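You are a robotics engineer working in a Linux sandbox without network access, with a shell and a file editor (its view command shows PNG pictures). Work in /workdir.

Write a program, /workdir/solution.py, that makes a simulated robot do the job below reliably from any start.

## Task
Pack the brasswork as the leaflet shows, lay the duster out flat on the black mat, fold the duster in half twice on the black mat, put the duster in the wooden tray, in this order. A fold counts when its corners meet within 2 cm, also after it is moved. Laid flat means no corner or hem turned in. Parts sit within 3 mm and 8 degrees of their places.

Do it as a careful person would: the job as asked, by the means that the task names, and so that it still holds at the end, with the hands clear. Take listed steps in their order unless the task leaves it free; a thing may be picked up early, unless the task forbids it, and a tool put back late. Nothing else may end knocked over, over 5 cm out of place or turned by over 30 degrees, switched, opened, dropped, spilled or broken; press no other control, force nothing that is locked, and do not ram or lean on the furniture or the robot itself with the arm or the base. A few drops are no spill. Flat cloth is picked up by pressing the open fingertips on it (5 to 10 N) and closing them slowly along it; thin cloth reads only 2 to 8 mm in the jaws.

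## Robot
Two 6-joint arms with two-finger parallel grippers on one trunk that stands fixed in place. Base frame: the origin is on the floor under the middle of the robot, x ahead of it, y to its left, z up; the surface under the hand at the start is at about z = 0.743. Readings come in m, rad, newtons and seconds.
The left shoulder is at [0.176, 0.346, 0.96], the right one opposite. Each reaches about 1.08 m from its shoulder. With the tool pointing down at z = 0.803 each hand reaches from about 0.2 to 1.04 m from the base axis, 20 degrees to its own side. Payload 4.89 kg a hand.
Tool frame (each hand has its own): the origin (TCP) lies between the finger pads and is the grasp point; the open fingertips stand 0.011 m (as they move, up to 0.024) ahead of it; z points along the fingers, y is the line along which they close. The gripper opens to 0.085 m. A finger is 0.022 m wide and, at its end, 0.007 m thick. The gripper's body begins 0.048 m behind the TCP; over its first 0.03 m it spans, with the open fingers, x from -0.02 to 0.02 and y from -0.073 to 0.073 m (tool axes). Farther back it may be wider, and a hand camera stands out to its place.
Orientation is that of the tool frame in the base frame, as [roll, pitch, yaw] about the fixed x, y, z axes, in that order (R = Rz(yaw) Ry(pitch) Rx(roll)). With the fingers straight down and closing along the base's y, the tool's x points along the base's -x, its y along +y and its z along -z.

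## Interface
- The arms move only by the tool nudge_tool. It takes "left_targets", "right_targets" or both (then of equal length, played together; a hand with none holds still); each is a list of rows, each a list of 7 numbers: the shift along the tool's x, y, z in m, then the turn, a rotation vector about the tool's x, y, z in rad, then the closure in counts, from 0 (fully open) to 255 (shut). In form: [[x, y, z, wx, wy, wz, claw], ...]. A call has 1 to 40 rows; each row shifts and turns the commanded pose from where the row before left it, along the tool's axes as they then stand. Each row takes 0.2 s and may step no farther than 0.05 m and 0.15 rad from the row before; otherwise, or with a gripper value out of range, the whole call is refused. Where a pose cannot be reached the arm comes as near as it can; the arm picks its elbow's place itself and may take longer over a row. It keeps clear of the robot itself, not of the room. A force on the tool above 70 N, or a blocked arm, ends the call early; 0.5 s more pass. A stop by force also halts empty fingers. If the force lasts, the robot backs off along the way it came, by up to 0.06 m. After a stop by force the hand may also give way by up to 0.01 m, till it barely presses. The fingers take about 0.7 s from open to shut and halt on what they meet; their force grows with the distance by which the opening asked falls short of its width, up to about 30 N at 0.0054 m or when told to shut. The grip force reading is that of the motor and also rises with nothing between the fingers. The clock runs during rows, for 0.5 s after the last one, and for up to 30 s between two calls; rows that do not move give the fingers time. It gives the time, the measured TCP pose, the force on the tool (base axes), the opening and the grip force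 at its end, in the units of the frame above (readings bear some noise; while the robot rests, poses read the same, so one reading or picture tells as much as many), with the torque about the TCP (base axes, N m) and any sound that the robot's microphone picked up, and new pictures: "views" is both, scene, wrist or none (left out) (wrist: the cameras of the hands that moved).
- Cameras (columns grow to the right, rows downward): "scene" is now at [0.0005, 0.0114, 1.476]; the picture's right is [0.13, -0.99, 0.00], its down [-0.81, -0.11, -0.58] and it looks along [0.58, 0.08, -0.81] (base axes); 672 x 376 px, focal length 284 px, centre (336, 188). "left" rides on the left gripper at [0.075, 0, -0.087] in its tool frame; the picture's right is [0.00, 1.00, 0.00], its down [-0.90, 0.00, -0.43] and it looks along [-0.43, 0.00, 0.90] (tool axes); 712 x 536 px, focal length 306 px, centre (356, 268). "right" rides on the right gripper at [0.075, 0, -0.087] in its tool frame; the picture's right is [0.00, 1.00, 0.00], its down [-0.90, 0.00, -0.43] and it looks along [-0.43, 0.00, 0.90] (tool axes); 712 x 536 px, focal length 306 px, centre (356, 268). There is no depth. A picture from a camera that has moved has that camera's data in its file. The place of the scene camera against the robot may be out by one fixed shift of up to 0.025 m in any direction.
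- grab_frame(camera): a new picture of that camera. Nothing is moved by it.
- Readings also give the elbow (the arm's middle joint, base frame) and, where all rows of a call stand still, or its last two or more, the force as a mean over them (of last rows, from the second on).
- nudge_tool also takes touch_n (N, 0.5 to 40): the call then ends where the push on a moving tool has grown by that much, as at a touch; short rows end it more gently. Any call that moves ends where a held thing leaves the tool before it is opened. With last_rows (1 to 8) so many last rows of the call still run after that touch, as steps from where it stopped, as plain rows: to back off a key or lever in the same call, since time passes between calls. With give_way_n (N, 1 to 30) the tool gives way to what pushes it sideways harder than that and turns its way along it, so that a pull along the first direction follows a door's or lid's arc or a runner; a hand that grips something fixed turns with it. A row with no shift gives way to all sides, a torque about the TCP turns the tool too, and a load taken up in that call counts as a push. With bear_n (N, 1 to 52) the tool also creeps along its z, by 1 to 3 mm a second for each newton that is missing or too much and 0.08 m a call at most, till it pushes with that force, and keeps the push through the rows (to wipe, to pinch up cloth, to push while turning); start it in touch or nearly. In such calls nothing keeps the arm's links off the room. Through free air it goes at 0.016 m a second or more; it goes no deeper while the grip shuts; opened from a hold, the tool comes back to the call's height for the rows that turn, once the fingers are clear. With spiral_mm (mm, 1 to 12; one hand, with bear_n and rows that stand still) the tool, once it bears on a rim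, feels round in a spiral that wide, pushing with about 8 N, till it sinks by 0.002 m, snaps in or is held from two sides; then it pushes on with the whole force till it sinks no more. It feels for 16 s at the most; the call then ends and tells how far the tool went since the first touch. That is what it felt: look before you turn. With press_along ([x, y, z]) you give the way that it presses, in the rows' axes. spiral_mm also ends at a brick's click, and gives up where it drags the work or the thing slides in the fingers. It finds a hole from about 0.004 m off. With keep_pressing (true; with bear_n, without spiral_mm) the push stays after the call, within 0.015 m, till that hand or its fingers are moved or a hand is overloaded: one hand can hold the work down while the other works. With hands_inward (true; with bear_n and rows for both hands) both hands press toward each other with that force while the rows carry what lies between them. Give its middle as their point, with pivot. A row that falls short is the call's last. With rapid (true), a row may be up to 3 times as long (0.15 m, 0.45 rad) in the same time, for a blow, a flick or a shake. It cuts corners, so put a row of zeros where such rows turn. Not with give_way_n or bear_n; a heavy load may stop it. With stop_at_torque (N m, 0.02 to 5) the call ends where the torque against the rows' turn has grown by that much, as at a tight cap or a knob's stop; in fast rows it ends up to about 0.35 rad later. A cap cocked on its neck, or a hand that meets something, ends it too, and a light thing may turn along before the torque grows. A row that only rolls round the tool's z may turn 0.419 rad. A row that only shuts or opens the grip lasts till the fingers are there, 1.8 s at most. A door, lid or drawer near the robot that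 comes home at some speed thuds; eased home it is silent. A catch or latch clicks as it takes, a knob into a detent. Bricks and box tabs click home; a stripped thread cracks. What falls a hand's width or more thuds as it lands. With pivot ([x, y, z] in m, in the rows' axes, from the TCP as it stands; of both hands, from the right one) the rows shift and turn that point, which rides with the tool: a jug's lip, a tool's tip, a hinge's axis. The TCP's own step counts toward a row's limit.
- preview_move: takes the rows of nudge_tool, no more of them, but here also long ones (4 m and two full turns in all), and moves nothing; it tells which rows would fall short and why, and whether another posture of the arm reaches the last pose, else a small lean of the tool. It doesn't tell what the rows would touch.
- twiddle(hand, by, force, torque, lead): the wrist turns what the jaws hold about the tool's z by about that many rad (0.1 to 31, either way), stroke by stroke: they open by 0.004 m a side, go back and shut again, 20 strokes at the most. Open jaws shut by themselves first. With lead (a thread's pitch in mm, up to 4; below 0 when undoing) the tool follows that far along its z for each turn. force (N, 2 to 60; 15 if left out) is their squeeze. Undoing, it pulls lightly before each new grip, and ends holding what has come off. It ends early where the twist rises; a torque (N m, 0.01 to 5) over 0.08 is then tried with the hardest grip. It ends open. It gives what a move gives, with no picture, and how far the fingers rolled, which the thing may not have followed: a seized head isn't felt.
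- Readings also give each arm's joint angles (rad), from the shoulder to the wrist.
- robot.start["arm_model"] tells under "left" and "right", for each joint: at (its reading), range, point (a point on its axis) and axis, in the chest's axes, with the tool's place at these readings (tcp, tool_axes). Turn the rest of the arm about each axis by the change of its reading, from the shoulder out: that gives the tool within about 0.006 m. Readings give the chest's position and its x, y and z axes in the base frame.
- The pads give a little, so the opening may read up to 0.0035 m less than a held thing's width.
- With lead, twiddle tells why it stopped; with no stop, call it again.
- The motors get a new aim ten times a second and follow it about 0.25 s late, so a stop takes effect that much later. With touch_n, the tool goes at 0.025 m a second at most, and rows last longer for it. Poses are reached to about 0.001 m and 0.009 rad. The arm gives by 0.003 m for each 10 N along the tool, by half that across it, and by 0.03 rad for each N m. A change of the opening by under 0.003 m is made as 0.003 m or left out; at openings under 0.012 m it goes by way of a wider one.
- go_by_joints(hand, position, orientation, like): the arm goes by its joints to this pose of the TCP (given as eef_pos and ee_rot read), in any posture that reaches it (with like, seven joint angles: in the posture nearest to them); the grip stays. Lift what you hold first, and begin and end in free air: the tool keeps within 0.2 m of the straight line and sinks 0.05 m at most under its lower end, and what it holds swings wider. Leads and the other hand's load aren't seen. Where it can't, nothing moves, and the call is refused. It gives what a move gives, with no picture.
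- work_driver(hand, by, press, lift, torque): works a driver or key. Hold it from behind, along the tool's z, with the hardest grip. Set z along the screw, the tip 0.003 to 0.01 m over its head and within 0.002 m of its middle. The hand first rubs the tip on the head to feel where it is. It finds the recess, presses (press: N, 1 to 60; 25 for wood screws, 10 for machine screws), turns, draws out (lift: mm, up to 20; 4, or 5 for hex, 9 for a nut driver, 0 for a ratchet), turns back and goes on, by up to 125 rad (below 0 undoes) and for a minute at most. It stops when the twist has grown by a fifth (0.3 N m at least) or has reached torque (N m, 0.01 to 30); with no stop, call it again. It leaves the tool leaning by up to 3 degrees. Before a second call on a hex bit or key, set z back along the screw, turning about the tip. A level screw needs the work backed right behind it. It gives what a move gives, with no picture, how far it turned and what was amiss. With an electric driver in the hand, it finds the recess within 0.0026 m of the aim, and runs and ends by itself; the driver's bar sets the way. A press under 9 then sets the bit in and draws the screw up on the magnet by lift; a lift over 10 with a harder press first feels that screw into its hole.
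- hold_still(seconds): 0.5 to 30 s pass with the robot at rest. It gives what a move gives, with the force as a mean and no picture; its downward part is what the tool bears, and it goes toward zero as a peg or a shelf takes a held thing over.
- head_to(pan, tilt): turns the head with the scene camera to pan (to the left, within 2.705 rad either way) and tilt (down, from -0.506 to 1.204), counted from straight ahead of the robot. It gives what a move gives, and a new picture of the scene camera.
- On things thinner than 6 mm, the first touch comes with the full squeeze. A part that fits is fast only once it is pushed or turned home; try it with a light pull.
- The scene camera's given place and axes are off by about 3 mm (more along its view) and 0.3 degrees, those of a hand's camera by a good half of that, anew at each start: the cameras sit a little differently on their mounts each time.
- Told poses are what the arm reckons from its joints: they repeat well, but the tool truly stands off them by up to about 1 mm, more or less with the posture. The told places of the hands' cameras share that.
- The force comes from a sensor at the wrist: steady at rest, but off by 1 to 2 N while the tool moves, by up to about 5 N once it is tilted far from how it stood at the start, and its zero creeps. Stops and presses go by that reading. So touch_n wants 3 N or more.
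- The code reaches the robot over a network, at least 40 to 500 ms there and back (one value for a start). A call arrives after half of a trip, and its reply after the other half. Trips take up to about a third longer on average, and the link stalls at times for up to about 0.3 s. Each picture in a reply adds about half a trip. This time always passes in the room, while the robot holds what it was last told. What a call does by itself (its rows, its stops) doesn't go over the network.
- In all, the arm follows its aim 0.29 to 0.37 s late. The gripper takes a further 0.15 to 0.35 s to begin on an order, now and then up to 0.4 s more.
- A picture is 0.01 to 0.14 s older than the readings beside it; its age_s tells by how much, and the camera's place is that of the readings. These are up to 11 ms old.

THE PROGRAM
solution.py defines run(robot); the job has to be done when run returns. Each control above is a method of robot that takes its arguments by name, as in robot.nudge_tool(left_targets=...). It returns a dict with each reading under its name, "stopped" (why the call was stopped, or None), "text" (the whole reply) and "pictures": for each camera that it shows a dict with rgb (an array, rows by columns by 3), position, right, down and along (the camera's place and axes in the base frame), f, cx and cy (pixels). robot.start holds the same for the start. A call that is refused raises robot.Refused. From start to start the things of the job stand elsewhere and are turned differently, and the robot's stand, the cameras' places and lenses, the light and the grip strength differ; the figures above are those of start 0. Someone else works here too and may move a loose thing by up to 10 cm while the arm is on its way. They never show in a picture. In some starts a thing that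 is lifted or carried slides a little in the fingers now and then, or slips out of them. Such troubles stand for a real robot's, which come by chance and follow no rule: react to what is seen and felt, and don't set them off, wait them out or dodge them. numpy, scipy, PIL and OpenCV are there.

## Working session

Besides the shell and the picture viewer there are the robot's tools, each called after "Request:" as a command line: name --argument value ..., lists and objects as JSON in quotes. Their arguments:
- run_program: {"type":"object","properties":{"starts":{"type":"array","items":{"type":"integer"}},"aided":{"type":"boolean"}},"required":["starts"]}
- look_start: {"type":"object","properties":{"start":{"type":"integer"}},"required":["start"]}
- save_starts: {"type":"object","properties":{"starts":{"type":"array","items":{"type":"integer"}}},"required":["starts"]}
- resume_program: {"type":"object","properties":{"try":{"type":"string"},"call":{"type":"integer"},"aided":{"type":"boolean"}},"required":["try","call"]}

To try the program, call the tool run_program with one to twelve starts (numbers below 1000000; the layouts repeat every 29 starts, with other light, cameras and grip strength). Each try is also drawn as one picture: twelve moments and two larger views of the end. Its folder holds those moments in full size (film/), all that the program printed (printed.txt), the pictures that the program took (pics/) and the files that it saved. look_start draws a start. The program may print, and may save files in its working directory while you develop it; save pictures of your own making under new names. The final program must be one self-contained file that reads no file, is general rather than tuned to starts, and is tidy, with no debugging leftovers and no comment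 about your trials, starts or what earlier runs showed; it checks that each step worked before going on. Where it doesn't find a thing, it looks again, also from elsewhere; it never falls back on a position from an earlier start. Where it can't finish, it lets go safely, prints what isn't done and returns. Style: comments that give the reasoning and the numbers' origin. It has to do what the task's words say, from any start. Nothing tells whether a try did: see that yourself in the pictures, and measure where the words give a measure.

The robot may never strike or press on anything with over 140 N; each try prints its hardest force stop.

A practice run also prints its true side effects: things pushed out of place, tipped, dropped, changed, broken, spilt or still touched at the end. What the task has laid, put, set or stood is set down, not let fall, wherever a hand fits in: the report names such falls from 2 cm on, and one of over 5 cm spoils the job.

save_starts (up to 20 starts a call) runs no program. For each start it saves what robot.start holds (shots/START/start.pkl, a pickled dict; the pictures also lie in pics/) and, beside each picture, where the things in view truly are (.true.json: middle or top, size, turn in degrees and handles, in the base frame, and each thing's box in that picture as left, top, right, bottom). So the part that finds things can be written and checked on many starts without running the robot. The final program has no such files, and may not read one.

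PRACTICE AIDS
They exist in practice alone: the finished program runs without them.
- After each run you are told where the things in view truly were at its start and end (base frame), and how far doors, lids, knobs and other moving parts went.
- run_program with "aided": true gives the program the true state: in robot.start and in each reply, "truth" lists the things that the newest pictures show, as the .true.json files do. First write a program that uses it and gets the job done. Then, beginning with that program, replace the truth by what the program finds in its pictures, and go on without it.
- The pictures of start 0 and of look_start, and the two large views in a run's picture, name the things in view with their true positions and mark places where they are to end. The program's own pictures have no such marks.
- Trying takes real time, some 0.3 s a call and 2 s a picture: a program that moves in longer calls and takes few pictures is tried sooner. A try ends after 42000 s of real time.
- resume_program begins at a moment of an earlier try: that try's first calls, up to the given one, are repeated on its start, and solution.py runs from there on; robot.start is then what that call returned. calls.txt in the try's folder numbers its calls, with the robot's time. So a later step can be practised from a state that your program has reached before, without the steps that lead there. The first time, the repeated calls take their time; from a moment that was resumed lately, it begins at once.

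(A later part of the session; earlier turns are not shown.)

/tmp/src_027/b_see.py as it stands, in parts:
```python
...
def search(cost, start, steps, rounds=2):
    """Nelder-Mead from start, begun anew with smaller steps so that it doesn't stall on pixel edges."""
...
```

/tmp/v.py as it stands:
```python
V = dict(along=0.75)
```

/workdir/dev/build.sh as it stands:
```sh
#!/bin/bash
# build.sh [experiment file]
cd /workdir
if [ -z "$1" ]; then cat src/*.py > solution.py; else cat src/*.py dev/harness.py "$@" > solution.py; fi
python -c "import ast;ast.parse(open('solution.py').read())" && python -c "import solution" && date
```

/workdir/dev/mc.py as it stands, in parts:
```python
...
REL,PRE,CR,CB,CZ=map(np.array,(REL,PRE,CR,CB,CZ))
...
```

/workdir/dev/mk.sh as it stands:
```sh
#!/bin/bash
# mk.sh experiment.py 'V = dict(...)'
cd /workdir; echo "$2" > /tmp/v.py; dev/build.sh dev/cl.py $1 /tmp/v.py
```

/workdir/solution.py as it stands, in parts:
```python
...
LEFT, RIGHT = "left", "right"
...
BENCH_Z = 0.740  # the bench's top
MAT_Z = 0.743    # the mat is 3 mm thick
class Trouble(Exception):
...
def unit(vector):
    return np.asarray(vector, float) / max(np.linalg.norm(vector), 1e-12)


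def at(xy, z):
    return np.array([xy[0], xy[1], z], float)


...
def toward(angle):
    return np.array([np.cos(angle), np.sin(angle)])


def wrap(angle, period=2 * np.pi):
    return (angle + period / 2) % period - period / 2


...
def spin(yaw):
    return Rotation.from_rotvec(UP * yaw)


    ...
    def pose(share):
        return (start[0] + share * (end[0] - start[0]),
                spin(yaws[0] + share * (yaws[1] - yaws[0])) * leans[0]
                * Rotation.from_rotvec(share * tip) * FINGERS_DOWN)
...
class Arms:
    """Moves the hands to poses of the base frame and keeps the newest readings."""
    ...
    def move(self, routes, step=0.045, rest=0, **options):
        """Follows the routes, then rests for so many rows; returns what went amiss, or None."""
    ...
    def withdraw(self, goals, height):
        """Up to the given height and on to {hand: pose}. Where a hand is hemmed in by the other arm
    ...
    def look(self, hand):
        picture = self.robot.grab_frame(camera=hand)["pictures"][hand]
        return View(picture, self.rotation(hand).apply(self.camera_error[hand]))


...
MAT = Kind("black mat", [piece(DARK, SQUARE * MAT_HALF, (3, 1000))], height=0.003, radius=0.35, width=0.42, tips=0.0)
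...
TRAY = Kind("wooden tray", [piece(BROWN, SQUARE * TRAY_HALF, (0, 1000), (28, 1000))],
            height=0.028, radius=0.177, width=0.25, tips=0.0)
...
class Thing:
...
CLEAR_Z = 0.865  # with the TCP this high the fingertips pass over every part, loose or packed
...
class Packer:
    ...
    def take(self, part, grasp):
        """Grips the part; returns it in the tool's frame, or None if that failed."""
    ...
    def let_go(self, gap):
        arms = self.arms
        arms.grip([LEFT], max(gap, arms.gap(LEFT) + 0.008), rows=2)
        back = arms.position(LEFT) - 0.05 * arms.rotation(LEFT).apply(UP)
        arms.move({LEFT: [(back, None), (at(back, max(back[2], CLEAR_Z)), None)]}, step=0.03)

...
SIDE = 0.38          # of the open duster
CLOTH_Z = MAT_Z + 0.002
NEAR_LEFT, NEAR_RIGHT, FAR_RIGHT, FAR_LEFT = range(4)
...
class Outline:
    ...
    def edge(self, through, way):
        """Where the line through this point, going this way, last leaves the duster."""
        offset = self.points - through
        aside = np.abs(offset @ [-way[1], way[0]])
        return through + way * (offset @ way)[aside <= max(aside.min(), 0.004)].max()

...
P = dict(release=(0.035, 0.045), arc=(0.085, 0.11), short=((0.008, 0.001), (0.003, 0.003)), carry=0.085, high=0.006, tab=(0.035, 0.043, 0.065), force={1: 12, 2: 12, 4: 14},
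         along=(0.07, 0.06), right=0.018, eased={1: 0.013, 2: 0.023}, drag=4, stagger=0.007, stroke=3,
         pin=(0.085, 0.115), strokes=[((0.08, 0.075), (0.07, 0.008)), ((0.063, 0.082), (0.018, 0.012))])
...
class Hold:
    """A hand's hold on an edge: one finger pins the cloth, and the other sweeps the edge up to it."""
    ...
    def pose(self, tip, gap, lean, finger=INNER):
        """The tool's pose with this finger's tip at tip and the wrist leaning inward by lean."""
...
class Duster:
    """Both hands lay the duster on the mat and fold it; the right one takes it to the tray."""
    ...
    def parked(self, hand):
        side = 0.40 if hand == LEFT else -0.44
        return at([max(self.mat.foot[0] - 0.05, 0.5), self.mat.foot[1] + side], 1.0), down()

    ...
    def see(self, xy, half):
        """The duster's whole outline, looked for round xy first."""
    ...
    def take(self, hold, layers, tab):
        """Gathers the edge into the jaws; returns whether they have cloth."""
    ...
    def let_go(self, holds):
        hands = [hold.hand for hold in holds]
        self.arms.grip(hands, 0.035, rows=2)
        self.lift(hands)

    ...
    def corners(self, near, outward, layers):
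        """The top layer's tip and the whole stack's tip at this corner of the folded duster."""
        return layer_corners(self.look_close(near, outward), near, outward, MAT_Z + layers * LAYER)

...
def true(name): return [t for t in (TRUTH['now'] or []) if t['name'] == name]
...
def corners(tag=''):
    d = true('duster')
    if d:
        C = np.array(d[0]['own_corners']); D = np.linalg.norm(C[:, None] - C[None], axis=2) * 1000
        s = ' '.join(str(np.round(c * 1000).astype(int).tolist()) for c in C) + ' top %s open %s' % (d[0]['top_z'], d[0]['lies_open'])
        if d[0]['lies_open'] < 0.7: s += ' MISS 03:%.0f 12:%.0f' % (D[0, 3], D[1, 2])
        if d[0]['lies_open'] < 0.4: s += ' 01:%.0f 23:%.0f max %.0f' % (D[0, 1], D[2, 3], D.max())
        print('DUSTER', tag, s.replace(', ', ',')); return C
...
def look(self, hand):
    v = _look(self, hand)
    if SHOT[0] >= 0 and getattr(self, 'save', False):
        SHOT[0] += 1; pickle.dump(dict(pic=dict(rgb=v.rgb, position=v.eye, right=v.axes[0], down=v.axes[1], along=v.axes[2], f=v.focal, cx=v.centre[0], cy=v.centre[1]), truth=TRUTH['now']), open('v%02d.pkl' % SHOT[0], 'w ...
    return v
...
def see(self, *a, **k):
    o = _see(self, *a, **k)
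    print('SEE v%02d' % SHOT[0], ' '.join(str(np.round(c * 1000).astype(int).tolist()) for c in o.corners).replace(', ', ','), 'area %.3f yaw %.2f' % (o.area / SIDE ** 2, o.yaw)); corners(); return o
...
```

View /workdir/dev/m.png

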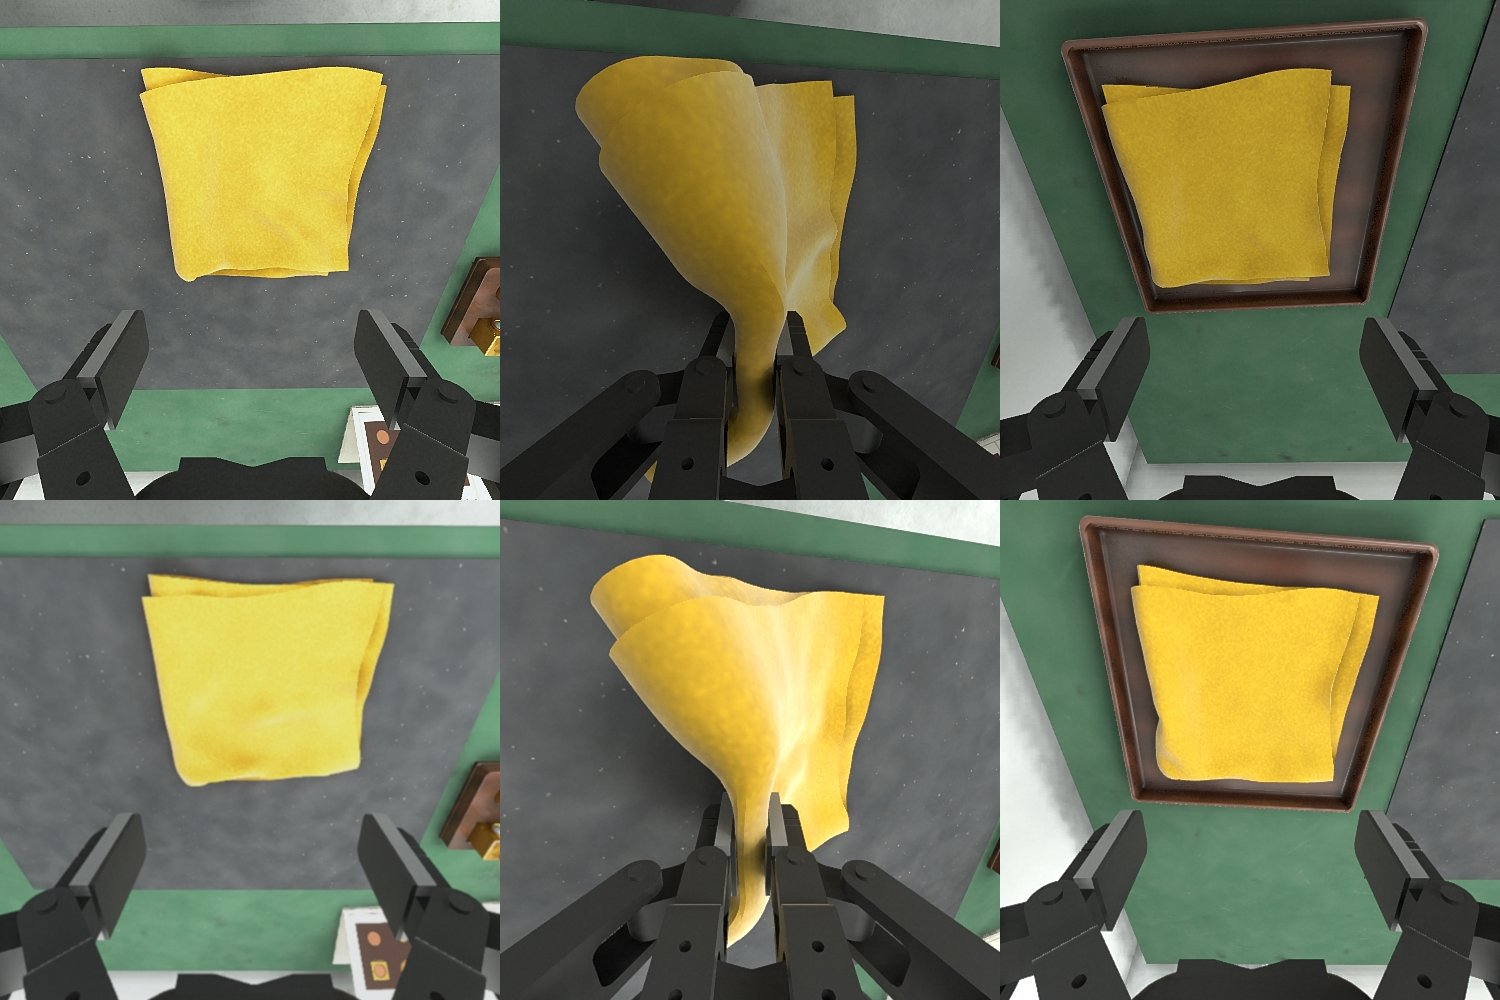

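View /workdir/runs/029_start222/film.png

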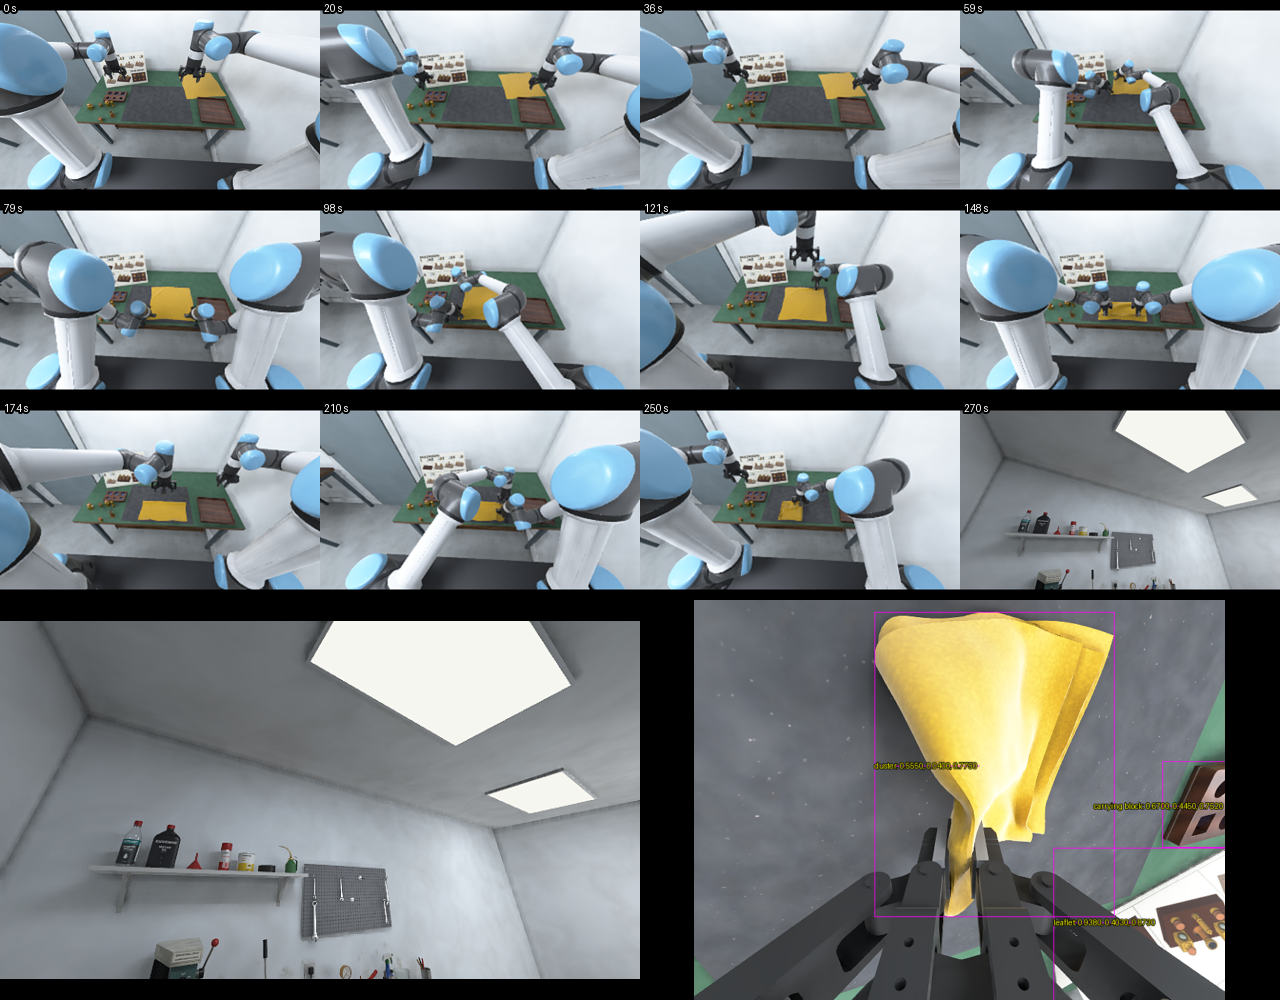

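```bash
cd /workdir; cat > dev/mc2.py <<'E'
import numpy as np, itertools
exec(open('dev/mc.py').read().split("if __name__")[0])
rng=np.random.default_rng(0); N=20000
n=lambda m,s:rng.normal(m,s,N)
cov=np.cov(CR[:,1:,:2].reshape(len(CR),-1).T); mean=CR[:,1:,:2].reshape(len(CR),-1).mean(0)
def sim(s,a,dx,lead,xt=None,gain=0):
    u=n(a-1.2*s,3.5); v=n(a+1.2*s,2.8); e=n(0,1.5); s2=s+3+e+n(0,1); s3=s-5+e+n(0,1)
    u=np.where(abs(u)>15,u*0.5,u); v=np.where(abs(v)>16,v*0.6,v)
    C=np.zeros((N,4,3))
    C[:,2,0]=n(1.7+dx,2.7); C[:,1,0]=C[:,2,0]-u-n(0,2)
    C[:,1,1]=n(lead,2.5); C[:,2,1]=C[:,1,1]+16.6-s2+n(0,3.5)-n(3.3,2)
    C[:,3,0]=v+n(1.5,1); C[:,3,1]=s3-1+np.abs(n(0,2.5))
    C[:,1,2]=n(8.5,1.8); C[:,2,2]=n(3,1); C[:,3,2]=1.8
    M=C.copy()
    cr=rng.multivariate_normal(mean,cov,N).reshape(N,3,2); cr[:,0,1]+=gain
    cr[:,1,0]+=-0.2*(C[:,2,0]-2)+0.05*(C[:,1,0]-6); cr[:,0,0]+=-0.1*(C[:,1,0]-6)
    C[:,1:,:2]+=cr
    mx=lambda X,d=3:np.linalg.norm((X[:,:,None]-X[:,None])[...,:d],axis=3).reshape(N,-1).max(1)
    return ((mx(M)<=20)&(mx(C)<=20)).mean(),(mx(M)<=20).mean(),(mx(C,2)<=20).mean(),(mx(C)<=22).mean(),(mx(C)<=25).mean()
R=[]
for p in itertools.product((3,5,7,9),(-2,0,2.5,5),(-4,-2,0,2),(2,4,6,8)):
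    R.append((sim(*p),p))
R.sort(reverse=True)
for r in R[:10]: print(np.round(r[0],2).tolist(),r[1])
for s in (3,5,7,9): print([ (np.round(r[0],2).tolist(),r[1]) for r in R if r[1][0]==s][0])
print(sim(7,2.5,0,6), sim(5,0,-2,2,gain=4))
print(np.round(cov,0), mean)
E
python dev/mc2.py
```

```text
[0.72, 0.93, 0.81, 0.87, 0.96] (7, -2, -4, 4)
[0.72, 0.9, 0.8, 0.87, 0.96] (7, -2, -4, 6)
[0.71, 0.9, 0.81, 0.86, 0.96] (7, -2, -2, 6)
[0.71, 0.94, 0.81, 0.86, 0.96] (7, -2, -2, 4)
[0.71, 0.9, 0.82, 0.88, 0.96] (9, -2, -2, 6)
[0.7, 0.89, 0.8, 0.87, 0.96] (9, -2, -4, 6)
[0.7, 0.89, 0.79, 0.86, 0.95] (7, 0, -2, 6)
[0.7, 0.93, 0.79, 0.85, 0.95] (7, 0, -2, 4)
[0.69, 0.95, 0.79, 0.84, 0.95] (7, -2, -4, 2)
[0.69, 0.92, 0.77, 0.84, 0.95] (5, -2, -4, 4)
([0.63, 0.91, 0.71, 0.78, 0.91], (3, 0, -2, 2))
([0.69, 0.92, 0.77, 0.84, 0.95], (5, -2, -4, 4))
([0.72, 0.93, 0.81, 0.87, 0.96], (7, -2, -4, 4))
([0.71, 0.9, 0.82, 0.88, 0.96], (9, -2, -2, 6))
(np.float64(0.6793), np.float64(0.89285), np.float64(0.765), np.float64(0.83945), np.float64(0.9482)) (np.float64(0.8143), np.float64(0.9516), np.float64(0.8717), np.float64(0.9137), np.float64(0.9751))
[[25. 13. 12.  9.  4.  5.]
 [13. 34.  5. 21.  1. 13.]
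 [12.  5. 15.  8.  5.  1.]
 [ 9. 21.  8. 25.  3. 13.]
 [ 4.  1.  5.  3.  6.  3.]
 [ 5. 13.  1. 13.  3. 18.]] [ -1.3 -10.4   0.3  -3.8   0.1  -4.1]
```

```bash
cd /workdir; cat > dev/stw4.py <<'E'
import sys,re,glob,numpy as np
g=lambda l:np.array([eval(x) for x in re.findall(r'\[[-\d,]+\]',l)]).astype(float)
f=lambda v:'('+','.join('%d'%x for x in v)+')'
R=[]
for D in sorted(glob.glob('runs/02[03-8]_start*')+glob.glob('runs/019*')):
    try: L=open(D+'/log.txt').read().split('\n')
    except: continue
    S=[k for k,l in enumerate(L) if l.startswith('STOW')]
    if not S or 'False' in L[S[0]]: continue
    k=S[0]; T=[j for j in range(k) if L[j].startswith('TAKE')][-1]
    pre=[l for l in L[:T] if l.startswith('DUSTER') and ' note ' not in l]; post=[l for l in L[k:] if l.startswith('DUSTER')]
    if not pre or not post: continue
    B,C=g(pre[-1]),g(post[0])
    if np.linalg.norm(B[:,None]-B[None],axis=2).max()>40: continue
    calls=[l for l in L[:T] if 'nudge' in l][-5:]
    gap=float(re.search(r'gap ([\d.]+)',calls[-1]).group(1))*1000
    F=[re.search(r'F\[(.*?)\]',c).group(1) for c in calls[-3:-1]]
    notes=[(l.split()[3],g(l)) for l in L[T-1:k] if l.startswith('DUSTER note')]
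    d=(C-C[0])-(B-B[0]); top=lambda l:float(re.search(r'top ([\d.]+)',l).group(1))*1000-743
    R.append((gap,D[5:]+' gap %.1f top %d->%d '%(gap,top(pre[-1]),top(post[0]))+''.join(f(d[i,:2]) for i in (1,2,3)).ljust(28)+' pre'+''.join(f((B-B[0])[i]) for i in (1,2))+' '+' '.join(t[:4]+''.join(f(((X-X[0])-(B-B[0]))[i,:2]) for i in (1,2,3))+'c0'+f((X-B)[0,:2]) for t,X in notes if t in('shut','lifted'))))
for r in sorted(R): print(r[1])
E
python dev/stw4.py | cut -c1-200
```

```text
023_start71 gap 3.6 top 38->46 (-6,-25)(-1,-18)(-2,-15)     pre(5,-6,11)(10,13,6) 
020_start1 gap 3.7 top 34->35 (-3,-6)(-3,-8)(0,-6)         pre(13,-11,16)(16,5,5) 
024_start94 gap 4.0 top 27->35 (-59,-4)(-31,-3)(-1,-23)     pre(-2,-2,9)(-13,-2,2) shut(-12,-14)(-5,-7)(-4,8)c0(15,-14) lift(-36,-8)(-26,2)(-15,17)c0(46,-68)
019_start5 gap 4.1 top 35->40 (1,-9)(-1,-4)(-1,1)          pre(16,-4,17)(12,2,7) 
025_start128 gap 4.3 top 37->35 (2,-4)(12,-4)(17,-12)        pre(11,-16,15)(3,3,3) shut(-2,-3)(-1,-2)(0,0)c0(0,0)
020_start16 gap 4.4 top 40->36 (7,-8)(5,0)(1,-3)            pre(22,7,8)(14,12,0) 
028_start206 gap 4.4 top 31->37 (-13,-25)(3,-11)(4,-15)      pre(-2,5,8)(-23,13,-1) 
019_start22 gap 4.5 top 27->42 (-2,-5)(-2,-4)(-1,-5)        pre(9,-27,17)(16,-3,12) 
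020_start6 gap 4.7 top 26->39 (6,-15)(1,-8)(-1,-6)         pre(6,-1,11)(13,5,6) 
019_start9 gap 4.8 top 26->40 (-3,-9)(-4,-7)(0,-7)         pre(3,-4,19)(19,19,9) 
020_start2 gap 4.8 top 38->40 (6,-18)(5,-11)(-2,-3)        pre(14,-2,11)(24,8,0) 
020_start20 gap 4.9 top 40->39 (1,-24)(2,-22)(0,-7)         pre(13,-4,8)(5,11,3) 
019_start11 gap 5.1 top 28->39 (1,-12)(1,-3)(1,-4)          pre(0,11,17)(3,15,6) 
019_start15 gap 5.2 top 26->40 (5,-15)(4,-6)(0,-5)          pre(-3,-9,16)(-4,-3,9) 
020_start15 gap 5.2 top 27->30 (-4,-14)(0,-9)(0,-1)         pre(8,-13,7)(19,-3,3) 
019_start3 gap 5.3 top 31->40 (-2,-11)(-1,1)(6,2)          pre(5,-11,15)(11,-8,6) 
024_start88 gap 5.3 top 31->39 (-53,-21)(-39,-15)(-18,-5)   pre(4,-23,9)(0,1,6) shut(-8,-6)(-6,-13)(-2,-1)c0(12,-6) lift(-48,5)(-37,2)(-24,12)c0(57,-62)
027_start180 gap 5.4 top 33->42 (-4,-13)(3,-1)(2,-3)         pre(1,12,6)(-6,9,2) lift(0,-11)(3,-2)(2,-4)c0(11,-102)
026_start156 gap 5.6 top 29->44 (-1,-12)(3,-3)(3,-5)         pre(-1,8,8)(-7,11,1) shut(-1,-1)(0,3)(0,3)c0(0,0) lift(1,-10)(4,-2)(3,-4)c0(16,-104)
023_start81 gap 5.9 top 27->40 (-8,-13)(-3,-3)(-4,-4)       pre(-5,-4,11)(-5,15,2) 
027_start175 gap 6.1 top 38->37 (1,-11)(2,-2)(0,0)           pre(-2,11,10)(-3,14,3) lift(1,-9)(0,-3)(-1,0)c0(0,-105)
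023_start73 gap 6.2 top 30->38 (7,-12)(10,-2)(2,2)          pre(-8,2,6)(-9,5,2) 
027_start183 gap 6.3 top 30->39 (-5,-10)(-1,-2)(0,-4)        pre(2,7,8)(-3,9,3) lift(-2,-9)(1,-2)(1,-2)c0(13,-104)
023_start74 gap 6.5 top 36->39 (3,-9)(1,-5)(2,1)            pre(2,1,7)(6,15,3) 
019_start20 gap 6.7 top 30->43 (1,-15)(0,-9)(-2,-4)         pre(-2,-5,15)(14,2,12) 
027_start198 gap 6.7 top 38->48 (1,-11)(4,-6)(2,-7)          pre(-1,12,9)(-5,3,3) lift(2,-9)(3,-8)(2,-7)c0(4,-101)
028_start231 gap 6.8 top 56->58 (-5,1)(-1,6)(-5,-8)          pre(15,35,0)(9,21,0) 
026_start145 gap 7.0 top 35->35 (-1,-10)(-2,-8)(-3,-8)       pre(19,2,11)(2,6,3) shut(-3,2)(-3,2)(-1,6)c0(0,2) lift(-4,-12)(-6,-10)(-4,-8)c0(-3,-105)
023_start80 gap 7.1 top 39->45 (3,-21)(2,-17)(-1,-14)       pre(2,0,13)(6,16,0) 
025_start130 gap 7.2 top 26->39 (-8,-31)(-2,-25)(13,-21)     pre(6,-10,11)(3,-1,3) shut(0,-4)(0,0)(0,0)c0(0,0)
027_start182 gap 7.2 top 36->38 (-1,-8)(1,-5)(-1,-6)         pre(8,10,7)(-4,20,4) lift(0,-7)(-1,-6)(-1,-6)c0(-3,-107)
026_start148 gap 7.3 top 38->35 (-9,-7)(-1,0)(-1,-1)         pre(14,-1,16)(1,13,2) shut(-2,3)(-1,4)(0,3)c0(0,0) lift(-6,-5)(-1,-1)(0,-2)c0(8,-105)
028_start214 gap 7.3 top 41->42 (3,-2)(6,7)(4,5)             pre(-4,4,8)(-17,5,2) 
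024_start90 gap 7.5 top 33->38 (-14,5)(-5,4)(-7,-4)         pre(14,6,9)(3,3,3) shut(-7,-3)(12,5)(6,-2)c0(10,-13) lift(-13,11)(10,13)(1,6)c0(15,-81)
026_start165 gap 7.5 top 30->40 (-11,-12)(-9,-8)(-6,-5)      pre(4,-4,15)(-1,14,4) shut(-4,-2)(-3,0)(-2,0)c0(0,0) lift(-8,-11)(-8,-8)(-6,-3)c0(0,-92)
023_start72 gap 7.6 top 34->32 (-3,-36)(-1,-25)(0,-10)      pre(9,2,10)(5,8,2) 
023_start76 gap 7.6 top 41->42 (-3,-33)(-5,-31)(-6,-32)     pre(3,5,18)(7,25,0) 
025_start121 gap 7.7 top 36->33 (-2,0)(-3,7)(-1,12)          pre(8,-3,8)(4,0,3) shut(-1,-7)(-1,1)(0,1)c0(0,0)
025_start129 gap 7.7 top 38->50 (37,24)(24,25)(22,25)        pre(7,-9,12)(7,4,3) shut(-1,-3)(-1,0)(0,0)c0(0,0)
028_start203 gap 8.0 top 34->35 (7,-4)(4,-3)(2,-5)           pre(1,17,12)(-2,13,1) 
026_start164 gap 8.1 top 34->36 (-1,-10)(-1,-4)(-3,-7)       pre(7,19,7)(-6,14,1) shut(-2,-3)(-2,1)(-2,1)c0(0,-1) lift(0,-12)(-1,-6)(-1,-7)c0(6,-86)
027_start178 gap 8.4 top 33->38 (4,-3)(1,0)(2,-1)            pre(-5,13,3)(-10,6,2) lift(2,-6)(2,-4)(4,-2)c0(7,-109)
023_start77 gap 8.6 top 44->38 (-12,-37)(-11,-28)(0,-1)     pre(1,-4,7)(5,14,0) 
025_start137 gap 8.7 top 37->51 (-48,-11)(-33,-2)(-25,-6)    pre(13,-22,18)(10,4,4) shut(-2,-4)(-2,0)(0,-1)c0(0,0)
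023_start75 gap 8.8 top 40->41 (0,-23)(-5,-14)(1,-4)        pre(3,-7,11)(9,11,3) 
028_start229 gap 9.4 top 36->34 (-3,-13)(-1,0)(0,-5)         pre(2,10,6)(1,13,1) 
027_start186 gap 9.7 top 30->34 (-5,-13)(2,-3)(2,-1)         pre(-4,3,5)(-17,3,2) lift(-2,-15)(1,-7)(1,-2)c0(-1,-109)
028_start222 gap 9.9 top 36->38 (1,-13)(2,-3)(0,-3)          pre(-2,8,9)(1,13,6) 
019_start0 gap 10.4 top 24->34 (0,-12)(-2,-4)(0,2)          pre(-2,-10,17)(7,-3,10) 
025_start124 gap 10.4 top 39->43 (63,3)(161,104)(180,119)     pre(12,-17,16)(5,1,2) shut(-2,-2)(0,-1)(0,1)c0(0,0)
026_start154 gap 10.4 top 24->36 (0,-11)(0,-11)(0,-9)         pre(4,-18,19)(4,3,4) shut(0,1)(-2,3)(0,2)c0(-1,-1) lift(2,-10)(0,-9)(1,-7)c0(4,-70)
026_start167 gap 10.4 top 39->32 (9,-11)(12,5)(1,-7)          pre(13,32,12)(-1,29,0) shut(-2,-1)(-2,1)(-1,1)c0(0,0) lift(2,-16)(3,-4)(1,-6)c0(9,-86)
019_start18 gap 10.5 top 36->43 (5,-13)(-4,-7)(1,-8)         pre(8,-2,13)(5,14,7) 
026_start160 gap 10.5 top 36->33 (4,0)(10,3)(2,0)             pre(21,12,21)(5,28,4) shut(-3,1)(-2,2)(-1,2)c0(0,0) lift(-1,-2)(-1,-1)(0,0)c0(5,-100)
026_start171 gap 10.5 top 36->32 (-1,-2)(-2,1)(-2,-1)         pre(16,8,8)(2,2,3) shut(-2,-3)(-1,0)(0,0)c0(0,0) lift(-4,-4)(-3,-1)(-2,-1)c0(7,-97)
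027_start187 gap 10.8 top 35->40 (-4,-13)(-2,-7)(-1,-1)       pre(3,6,9)(3,17,0) lift(-2,-12)(-3,-7)(-1,-1)c0(3,-97)
028_start220 gap 10.8 top 38->37 (8,0)(3,5)(3,2)              pre(-5,11,6)(-3,9,3) 
027_start184 gap 10.9 top 31->32 (-1,-15)(0,-12)(1,-10)       pre(0,10,8)(-14,3,3) lift(5,-15)(1,-12)(1,-9)c0(-4,-111)
027_start197 gap 10.9 top 32->34 (-1,-3)(-1,-2)(1,2)          pre(0,5,7)(-4,3,2) lift(-2,-5)(-2,-4)(0,1)c0(1,-113)
025_start126 gap 11.2 top 35->54 (-122,-27)(12,104)(7,119)    pre(7,-4,15)(3,8,4) shut(-2,-5)(-1,-2)(0,0)c0(0,0)
027_start181 gap 11.2 top 37->37 (1,-12)(2,-7)(1,-7)          pre(4,8,11)(8,21,4) lift(2,-9)(1,-5)(1,-5)c0(2,-95)
028_start208 gap 11.2 top 33->35 (-3,-25)(-1,-13)(-4,-13)     pre(3,4,8)(2,5,4) 
019_start19 gap 11.6 top 44->40 (-6,-9)(-2,-4)(-3,-4)        pre(8,-12,25)(1,2,9) 
026_start150 gap 11.6 top 39->37 (-12,-19)(-6,-7)(-2,-2)      pre(14,9,8)(1,4,3) shut(-3,0)(-2,4)(-1,4)c0(0,0) lift(-6,-13)(-4,-6)(-2,-1)c0(3,-81)
027_start176 gap 11.8 top 37->31 (-8,-17)(-5,-6)(-1,-3)       pre(-5,9,8)(3,16,3) lift(-5,-15)(-6,-5)(-1,-2)c0(0,-112)
025_start120 gap 12.0 top 34->42 (-13,-9)(-2,-3)(8,-1)        pre(10,4,5)(0,17,0) shut(-3,-1)(-2,0)(0,-1)c0(0,0)
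026_start173 gap 12.6 top 37->36 (-5,-14)(-1,-13)(1,-9)       pre(1,-12,13)(1,3,3) shut(-2,-2)(-1,0)(-1,2)c0(0,0) lift(1,-11)(2,-9)(2,-6)c0(7,-70)
025_start127 gap 12.8 top 40->38 (-59,12)(-54,23)(-44,30)     pre(-4,0,7)(-3,3,5) shut(-2,-3)(-1,2)(0,1)c0(-1,0)
```

```bash
cd /workdir; grep -n "^P = " -A2 runs/023_start72/solution.py | cut -c1-260; cat > dev/e11.py <<'E'

def rel(tag, B=None):
    C = np.array(true('duster')[0]['own_corners']) * 1000; C = C - C[0]
    f = lambda v: '(' + ','.join('%d' % round(x) for x in v) + ')'
    OUT.append(tag + ''.join(f(C[k] if B is None else np.r_[(C - B)[k, :2], C[k, 2]]) for k in (1, 2, 3))); return C
OUT = []
def trial(d, o, along=0.5, tab=0.065, force=14, lean=0.7, back=0.085, height=0.085, slack=0.012):
    arms = d.arms
    P['force'][4] = force
    a, b = o.corners[[NEAR_RIGHT, FAR_RIGHT]]
    inward = unit(o.centre - (a + b) / 2)
    hold = Hold(RIGHT, o.edge(a + along * (b - a), -inward) + tab * inward, inward, 0.0)
    arms.withdraw({LEFT: d.parked(LEFT)}, CLEAR_Z)
    ok = d.take(hold, 4, tab); OUT.append('take %s gap %.1f' % (ok, 1000 * arms.gap(RIGHT)))
    if lean > 0:
        arms.move({RIGHT: [hold.pose(at(hold.pin + 0.004 * inward, MAT_Z + 0.008), 0.0, 0.0), hold.pose(at(hold.pin + 0.012 * inward, MAT_Z + 0.016), 0.0, min(lean, 0.6))]}, step=0.018)
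        arms.look(RIGHT); rel('rolled', B)
    arms.move({RIGHT: [hold.pose(at(hold.pin - back * inward, CLOTH_Z + height), 0.0, lean)]}, step=0.018)
    arms.look(RIGHT); rel('lift', B)
    bk = toward(np.pi / 2 + wrap(d.tray.yaw, np.pi / 2))
    there = Hold(RIGHT, d.tray.foot[:2] - bk * (SIDE / 4 - tab + P['right']), bk, 0.0)
    arms.move({RIGHT: [there.pose(at(there.pin + 0.07 * bk, CLOTH_Z + height), 0.0, lean), there.pose(at(there.pin, CLOTH_Z + 0.02), 0.0, min(lean, 0.7))]}, step=0.018)
    arms.look(RIGHT); rel('down', B)
    if lean > 0: arms.move({RIGHT: [there.pose(at(there.pin + slack * bk, CLOTH_Z + 0.015), 0.0, 0.0)]}, step=0.018)
    d.let_go([there])
    d.see(d.tray.foot[:2], 0.14); rel('tray', B)
@logged
def run(robot):
    global B
    arms = Arms(robot); d = Duster(arms); arms.save = True
    arms.look(LEFT)
    m = true('black mat')[0]['top']
    d.mat = Thing(MAT, at(m, BENCH_Z), spin(0))
    d.tray = Thing(TRAY, at([0.56, -0.416], BENCH_Z), spin(np.radians(-3)))
    o = d.see(np.array(true('duster')[0]['own_corners'])[0, :2] + [0.095, -0.095], 0.14)
    B = rel('pre')
    trial(d, o, **V)
    print('RESULT', V, ' '.join(OUT))
E
dev/mk.sh dev/e11.py 'V = dict(lean=0.7)'
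```

```text
877:P = dict(release=0.035, arc=0.085, short=(0.003, 0.0), carry=0.11, high=0.006, tab=(0.035, 0.043, 0.055), force=12, iron=7, slidegap=0.012, along=(0.07, 0.06),
878-         right=0.018, eased={1: 0.013, 2: 0.025, 4: 0.016}, extra={1: 0, 2: 0.001, 4: 0}, drag=4, inset=0.028)
879-
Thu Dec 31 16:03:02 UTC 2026
```

Request:
resume_program --try "028_start222" --call 107 --aided true

```text
start 222: the program ran to its end; ended at 291 s after 28 calls; force stops 0; side effects: none; picture: runs/030_start222/film.png
truly, at the start (base frame, m): engine lamp middle [0.57, 0.479, 0.773], turned 173.0 degrees; safety valve middle [0.466, 0.405, 0.769], turned 52.0 degrees; engine lamp middle [0.53, 0.607, 0.773], turned 13.0 degrees; grease cup middle [0.419, 0.478, 0.758], turned 29.0 degrees; whistle middle [0.56, 0.428, 0.777], turned -68.0 degrees; grease cup middle [0.557, 0.536, 0.758], turned -103.0 degrees; duster middle [0.9, -0.372, 0.741], its own corners [[0.676, -0.209, 0.744], [0.74, -0.586, 0.741], [1.114, -0.53, 0.741], [1.05, -0.153, 0.741]], 100% lying open; black mat top [0.635, 0.05, 0.743], turned 90.0 degrees; brass tray top [0.56, -0.416, 0.745], turned -93.0 degrees; carrying block middle [0.67, 0.445, 0.752], turned -90.0 degrees; leaflet middle [0.938, 0.403, 0.873], turned -75.0 degrees; wooden tray middle [0.56, -0.416, 0.754], turned -93.0 degrees
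truly, at the end (base frame, m): engine lamp middle [0.57, 0.479, 0.773], turned 173.0 degrees; safety valve middle [0.466, 0.405, 0.769], turned 52.0 degrees; whistle middle [0.56, 0.428, 0.777], turned -68.0 degrees; duster middle [0.553, -0.425, 0.751], its own corners [[0.469, -0.322, 0.746], [0.469, -0.341, 0.759], [0.47, -0.325, 0.756], [0.48, -0.324, 0.748]], 25% lying open; black mat top [0.635, 0.05, 0.743], turned 90.0 degrees; brass tray top [0.56, -0.416, 0.745], turned -93.0 degrees; wooden tray middle [0.56, -0.416, 0.754], turned -93.0 degrees; carrying block middle [0.67, 0.445, 0.752], turned -90.0 degrees; leaflet middle [0.938, 0.403, 0.873], turned -75.0 degrees
```

```bash
cd /workdir; D=$(ls -td runs/* | head -1); echo $D; grep -h "RESULT\|Error\|STOP" $D/log.txt | cut -c1-400
```

```text
runs/030_start222
RESULT {'lean': 0.7} pre(3,-17,18)(1,-3,12)(9,-1,2) take True gap 9.6 rolled(-1,-3,18)(-2,1,12)(0,2,2) lift(-1,-1,13)(1,0,12)(2,0,2) down(-5,-1,12)(0,0,10)(1,-1,2) tray(-3,-2,13)(0,0,10)(2,-1,2)
```

```bash
cd /workdir; D=runs/030_start222; cut -c1-200 $D/log.txt | tail -32; python - <<'E'
from PIL import Image
import pickle,glob
fs=sorted(glob.glob('/workdir/runs/030_start222/v*.pkl'))[1:]
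W=Image.new('RGB',(1500,1000))
for i,f in enumerate(fs[:6]):
    W.paste(Image.fromarray(pickle.load(open(f,'rb'))['pic']['rgb']).crop((106,0,606,500)),(i%3*500,i//3*500))
W.save('/workdir/dev/m.png')
E
```

```text
  #2 preview_move  PREVIEW every row is in reach
  #3 nudge_tool  L[18] [0.5167 0.104  0.9517] F[-0.1, 0.6, 0.6] gap 0.0848 R[18] [ 0.5871 -0.3888  1.0024] F[0.0, -0.6, 0.5] gap 0.0454 t=237.2
  #4 grab_frame {'camera': 'left'}
SEE v02 [446,198] [441,10] [641,10] [639,186] area 0.254 yaw -0.02
DUSTER  [442,199,744] [445,182,762] [443,196,756] [451,198,746] top 0.78 open 0.26 MISS 03:9 12:15 01:25 23:13 max 25
  #5 preview_move  PREVIEW every row is in reach
  #6 nudge_tool  L[12] [0.584  0.4512 0.9986] F[0.2, 0.2, 0.3] gap 0.0848 t=242.1
  #7 nudge_tool  R[14] [0.5419 0.0321 0.7642] F[-0.4, -0.7, 0.1] gap 0.0742 t=246.1
  #8 nudge_tool {'bear_n': 14, 'press_along': [-0.004999979166692708, -0.08150113298549458, 0.99666070732743]} R[7] [0.5406 0.0304 0.7596] F[-2.2, -4.9, 13.7] gap 0.0771 t=248.6
  #9 nudge_tool {'bear_n': 14, 'press_along': [0.0029999955000020247, -0.06853857029181142, 0.9976439567347432]} R[3] [0.5408 0.0322 0.7601] F[-5.4, -4.7, 14.9] gap 0.0768 t=250.3
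  #10 nudge_tool {'bear_n': 14, 'press_along': [0.0, -0.0745234997820352, 0.9972192577263221]} R[3] [0.5408 0.0331 0.7597] F[-5.8, -4.5, 14.4] gap 0.0768 t=251.9
  #11 nudge_tool {'bear_n': 14, 'press_along': [0.0, -0.05556402276542377, 0.998455126369795]} R[3] [0.5408 0.0317 0.7595] F[-8.1, -4.5, 13.9] gap 0.0768 t=253.7
  #12 nudge_tool {'bear_n': 14, 'press_along': [-0.0019999986666669333, -0.05756070543727866, 0.998340004805425]} R[3] [0.5407 0.0325 0.7592] F[-8.4, -3.6, 12.8] gap 0.0765 t=255.4
  #13 nudge_tool {'bear_n': 14, 'press_along': [-0.0019999986666669333, -0.045576768578405515, 0.9989588370755241]} R[7] [0.5439 0.0497 0.7679] F[-0.7, -3.1, 14.4] gap 0.0352 t=258.9
  #14 nudge_tool {'bear_n': 14, 'press_along': [0.004999979166692708, -0.09245924890604039, 0.9957039155793572]} R[7] [0.5414 0.0614 0.7707] F[-2.7, -9.8, 12.4] gap 0.0096 t=261.3
  #15 nudge_tool  R[2] [0.5415 0.0614 0.7706] F[-2.8, -9.7, 12.9] gap 0.0096 t=262.9
TAKE True 
  #16 nudge_tool  R[7] [0.5419 0.098  0.7753] F[0.9, -1.3, 3.2] gap 0.0067 t=265.4
  #17 grab_frame {'camera': 'right'}
  #18 nudge_tool  R[7] [0.5415 0.0003 0.8473] F[0.6, -0.6, -0.2] gap 0.0061 t=268.6
  #19 grab_frame {'camera': 'right'}
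  #20 nudge_tool  R[28] [ 0.5585 -0.4483  0.7843] F[0.3, -0.9, 0.3] gap 0.0061 t=276.0
  #21 grab_frame {'camera': 'right'}
  #22 nudge_tool  R[5] [ 0.5586 -0.4514  0.7847] F[-0.7, -1.0, 1.1] gap 0.0061 t=278.9
  #23 nudge_tool  R[2] [ 0.5585 -0.4514  0.7848] F[-0.7, -0.6, 0.5] gap 0.0352 t=280.8
  #24 nudge_tool  R[2] [ 0.5587 -0.4515  0.8402] F[-0.8, -0.8, -0.3] gap 0.0352 t=282.2
  #25 preview_move  PREVIEW every row is in reach
  #26 nudge_tool  L[7] [0.5846 0.4496 0.9998] F[0.7, 0.2, 0.8] gap 0.0848 R[7] [ 0.541  -0.4157  0.9511] F[-0.8, -1.7, 0.5] gap 0.0851 t=286.1
  #27 grab_frame {'camera': 'right'}
SEE v06 [467,-321] [451,-511] [645,-521] [656,-338] area 0.250 yaw -0.07
DUSTER  [469,-322,746] [469,-341,759] [470,-325,756] [480,-324,748] top 0.776 open 0.25 MISS 03:11 12:16 01:23 23:13 max 23
RESULT {'lean': 0.7} pre(3,-17,18)(1,-3,12)(9,-1,2) take True gap 9.6 rolled(-1,-3,18)(-2,1,12)(0,2,2) lift(-1,-1,13)(1,0,12)(2,0,2) down(-5,-1,12)(0,0,10)(1,-1,2) tray(-3,-2,13)(0,0,10)(2,-1,2)
```

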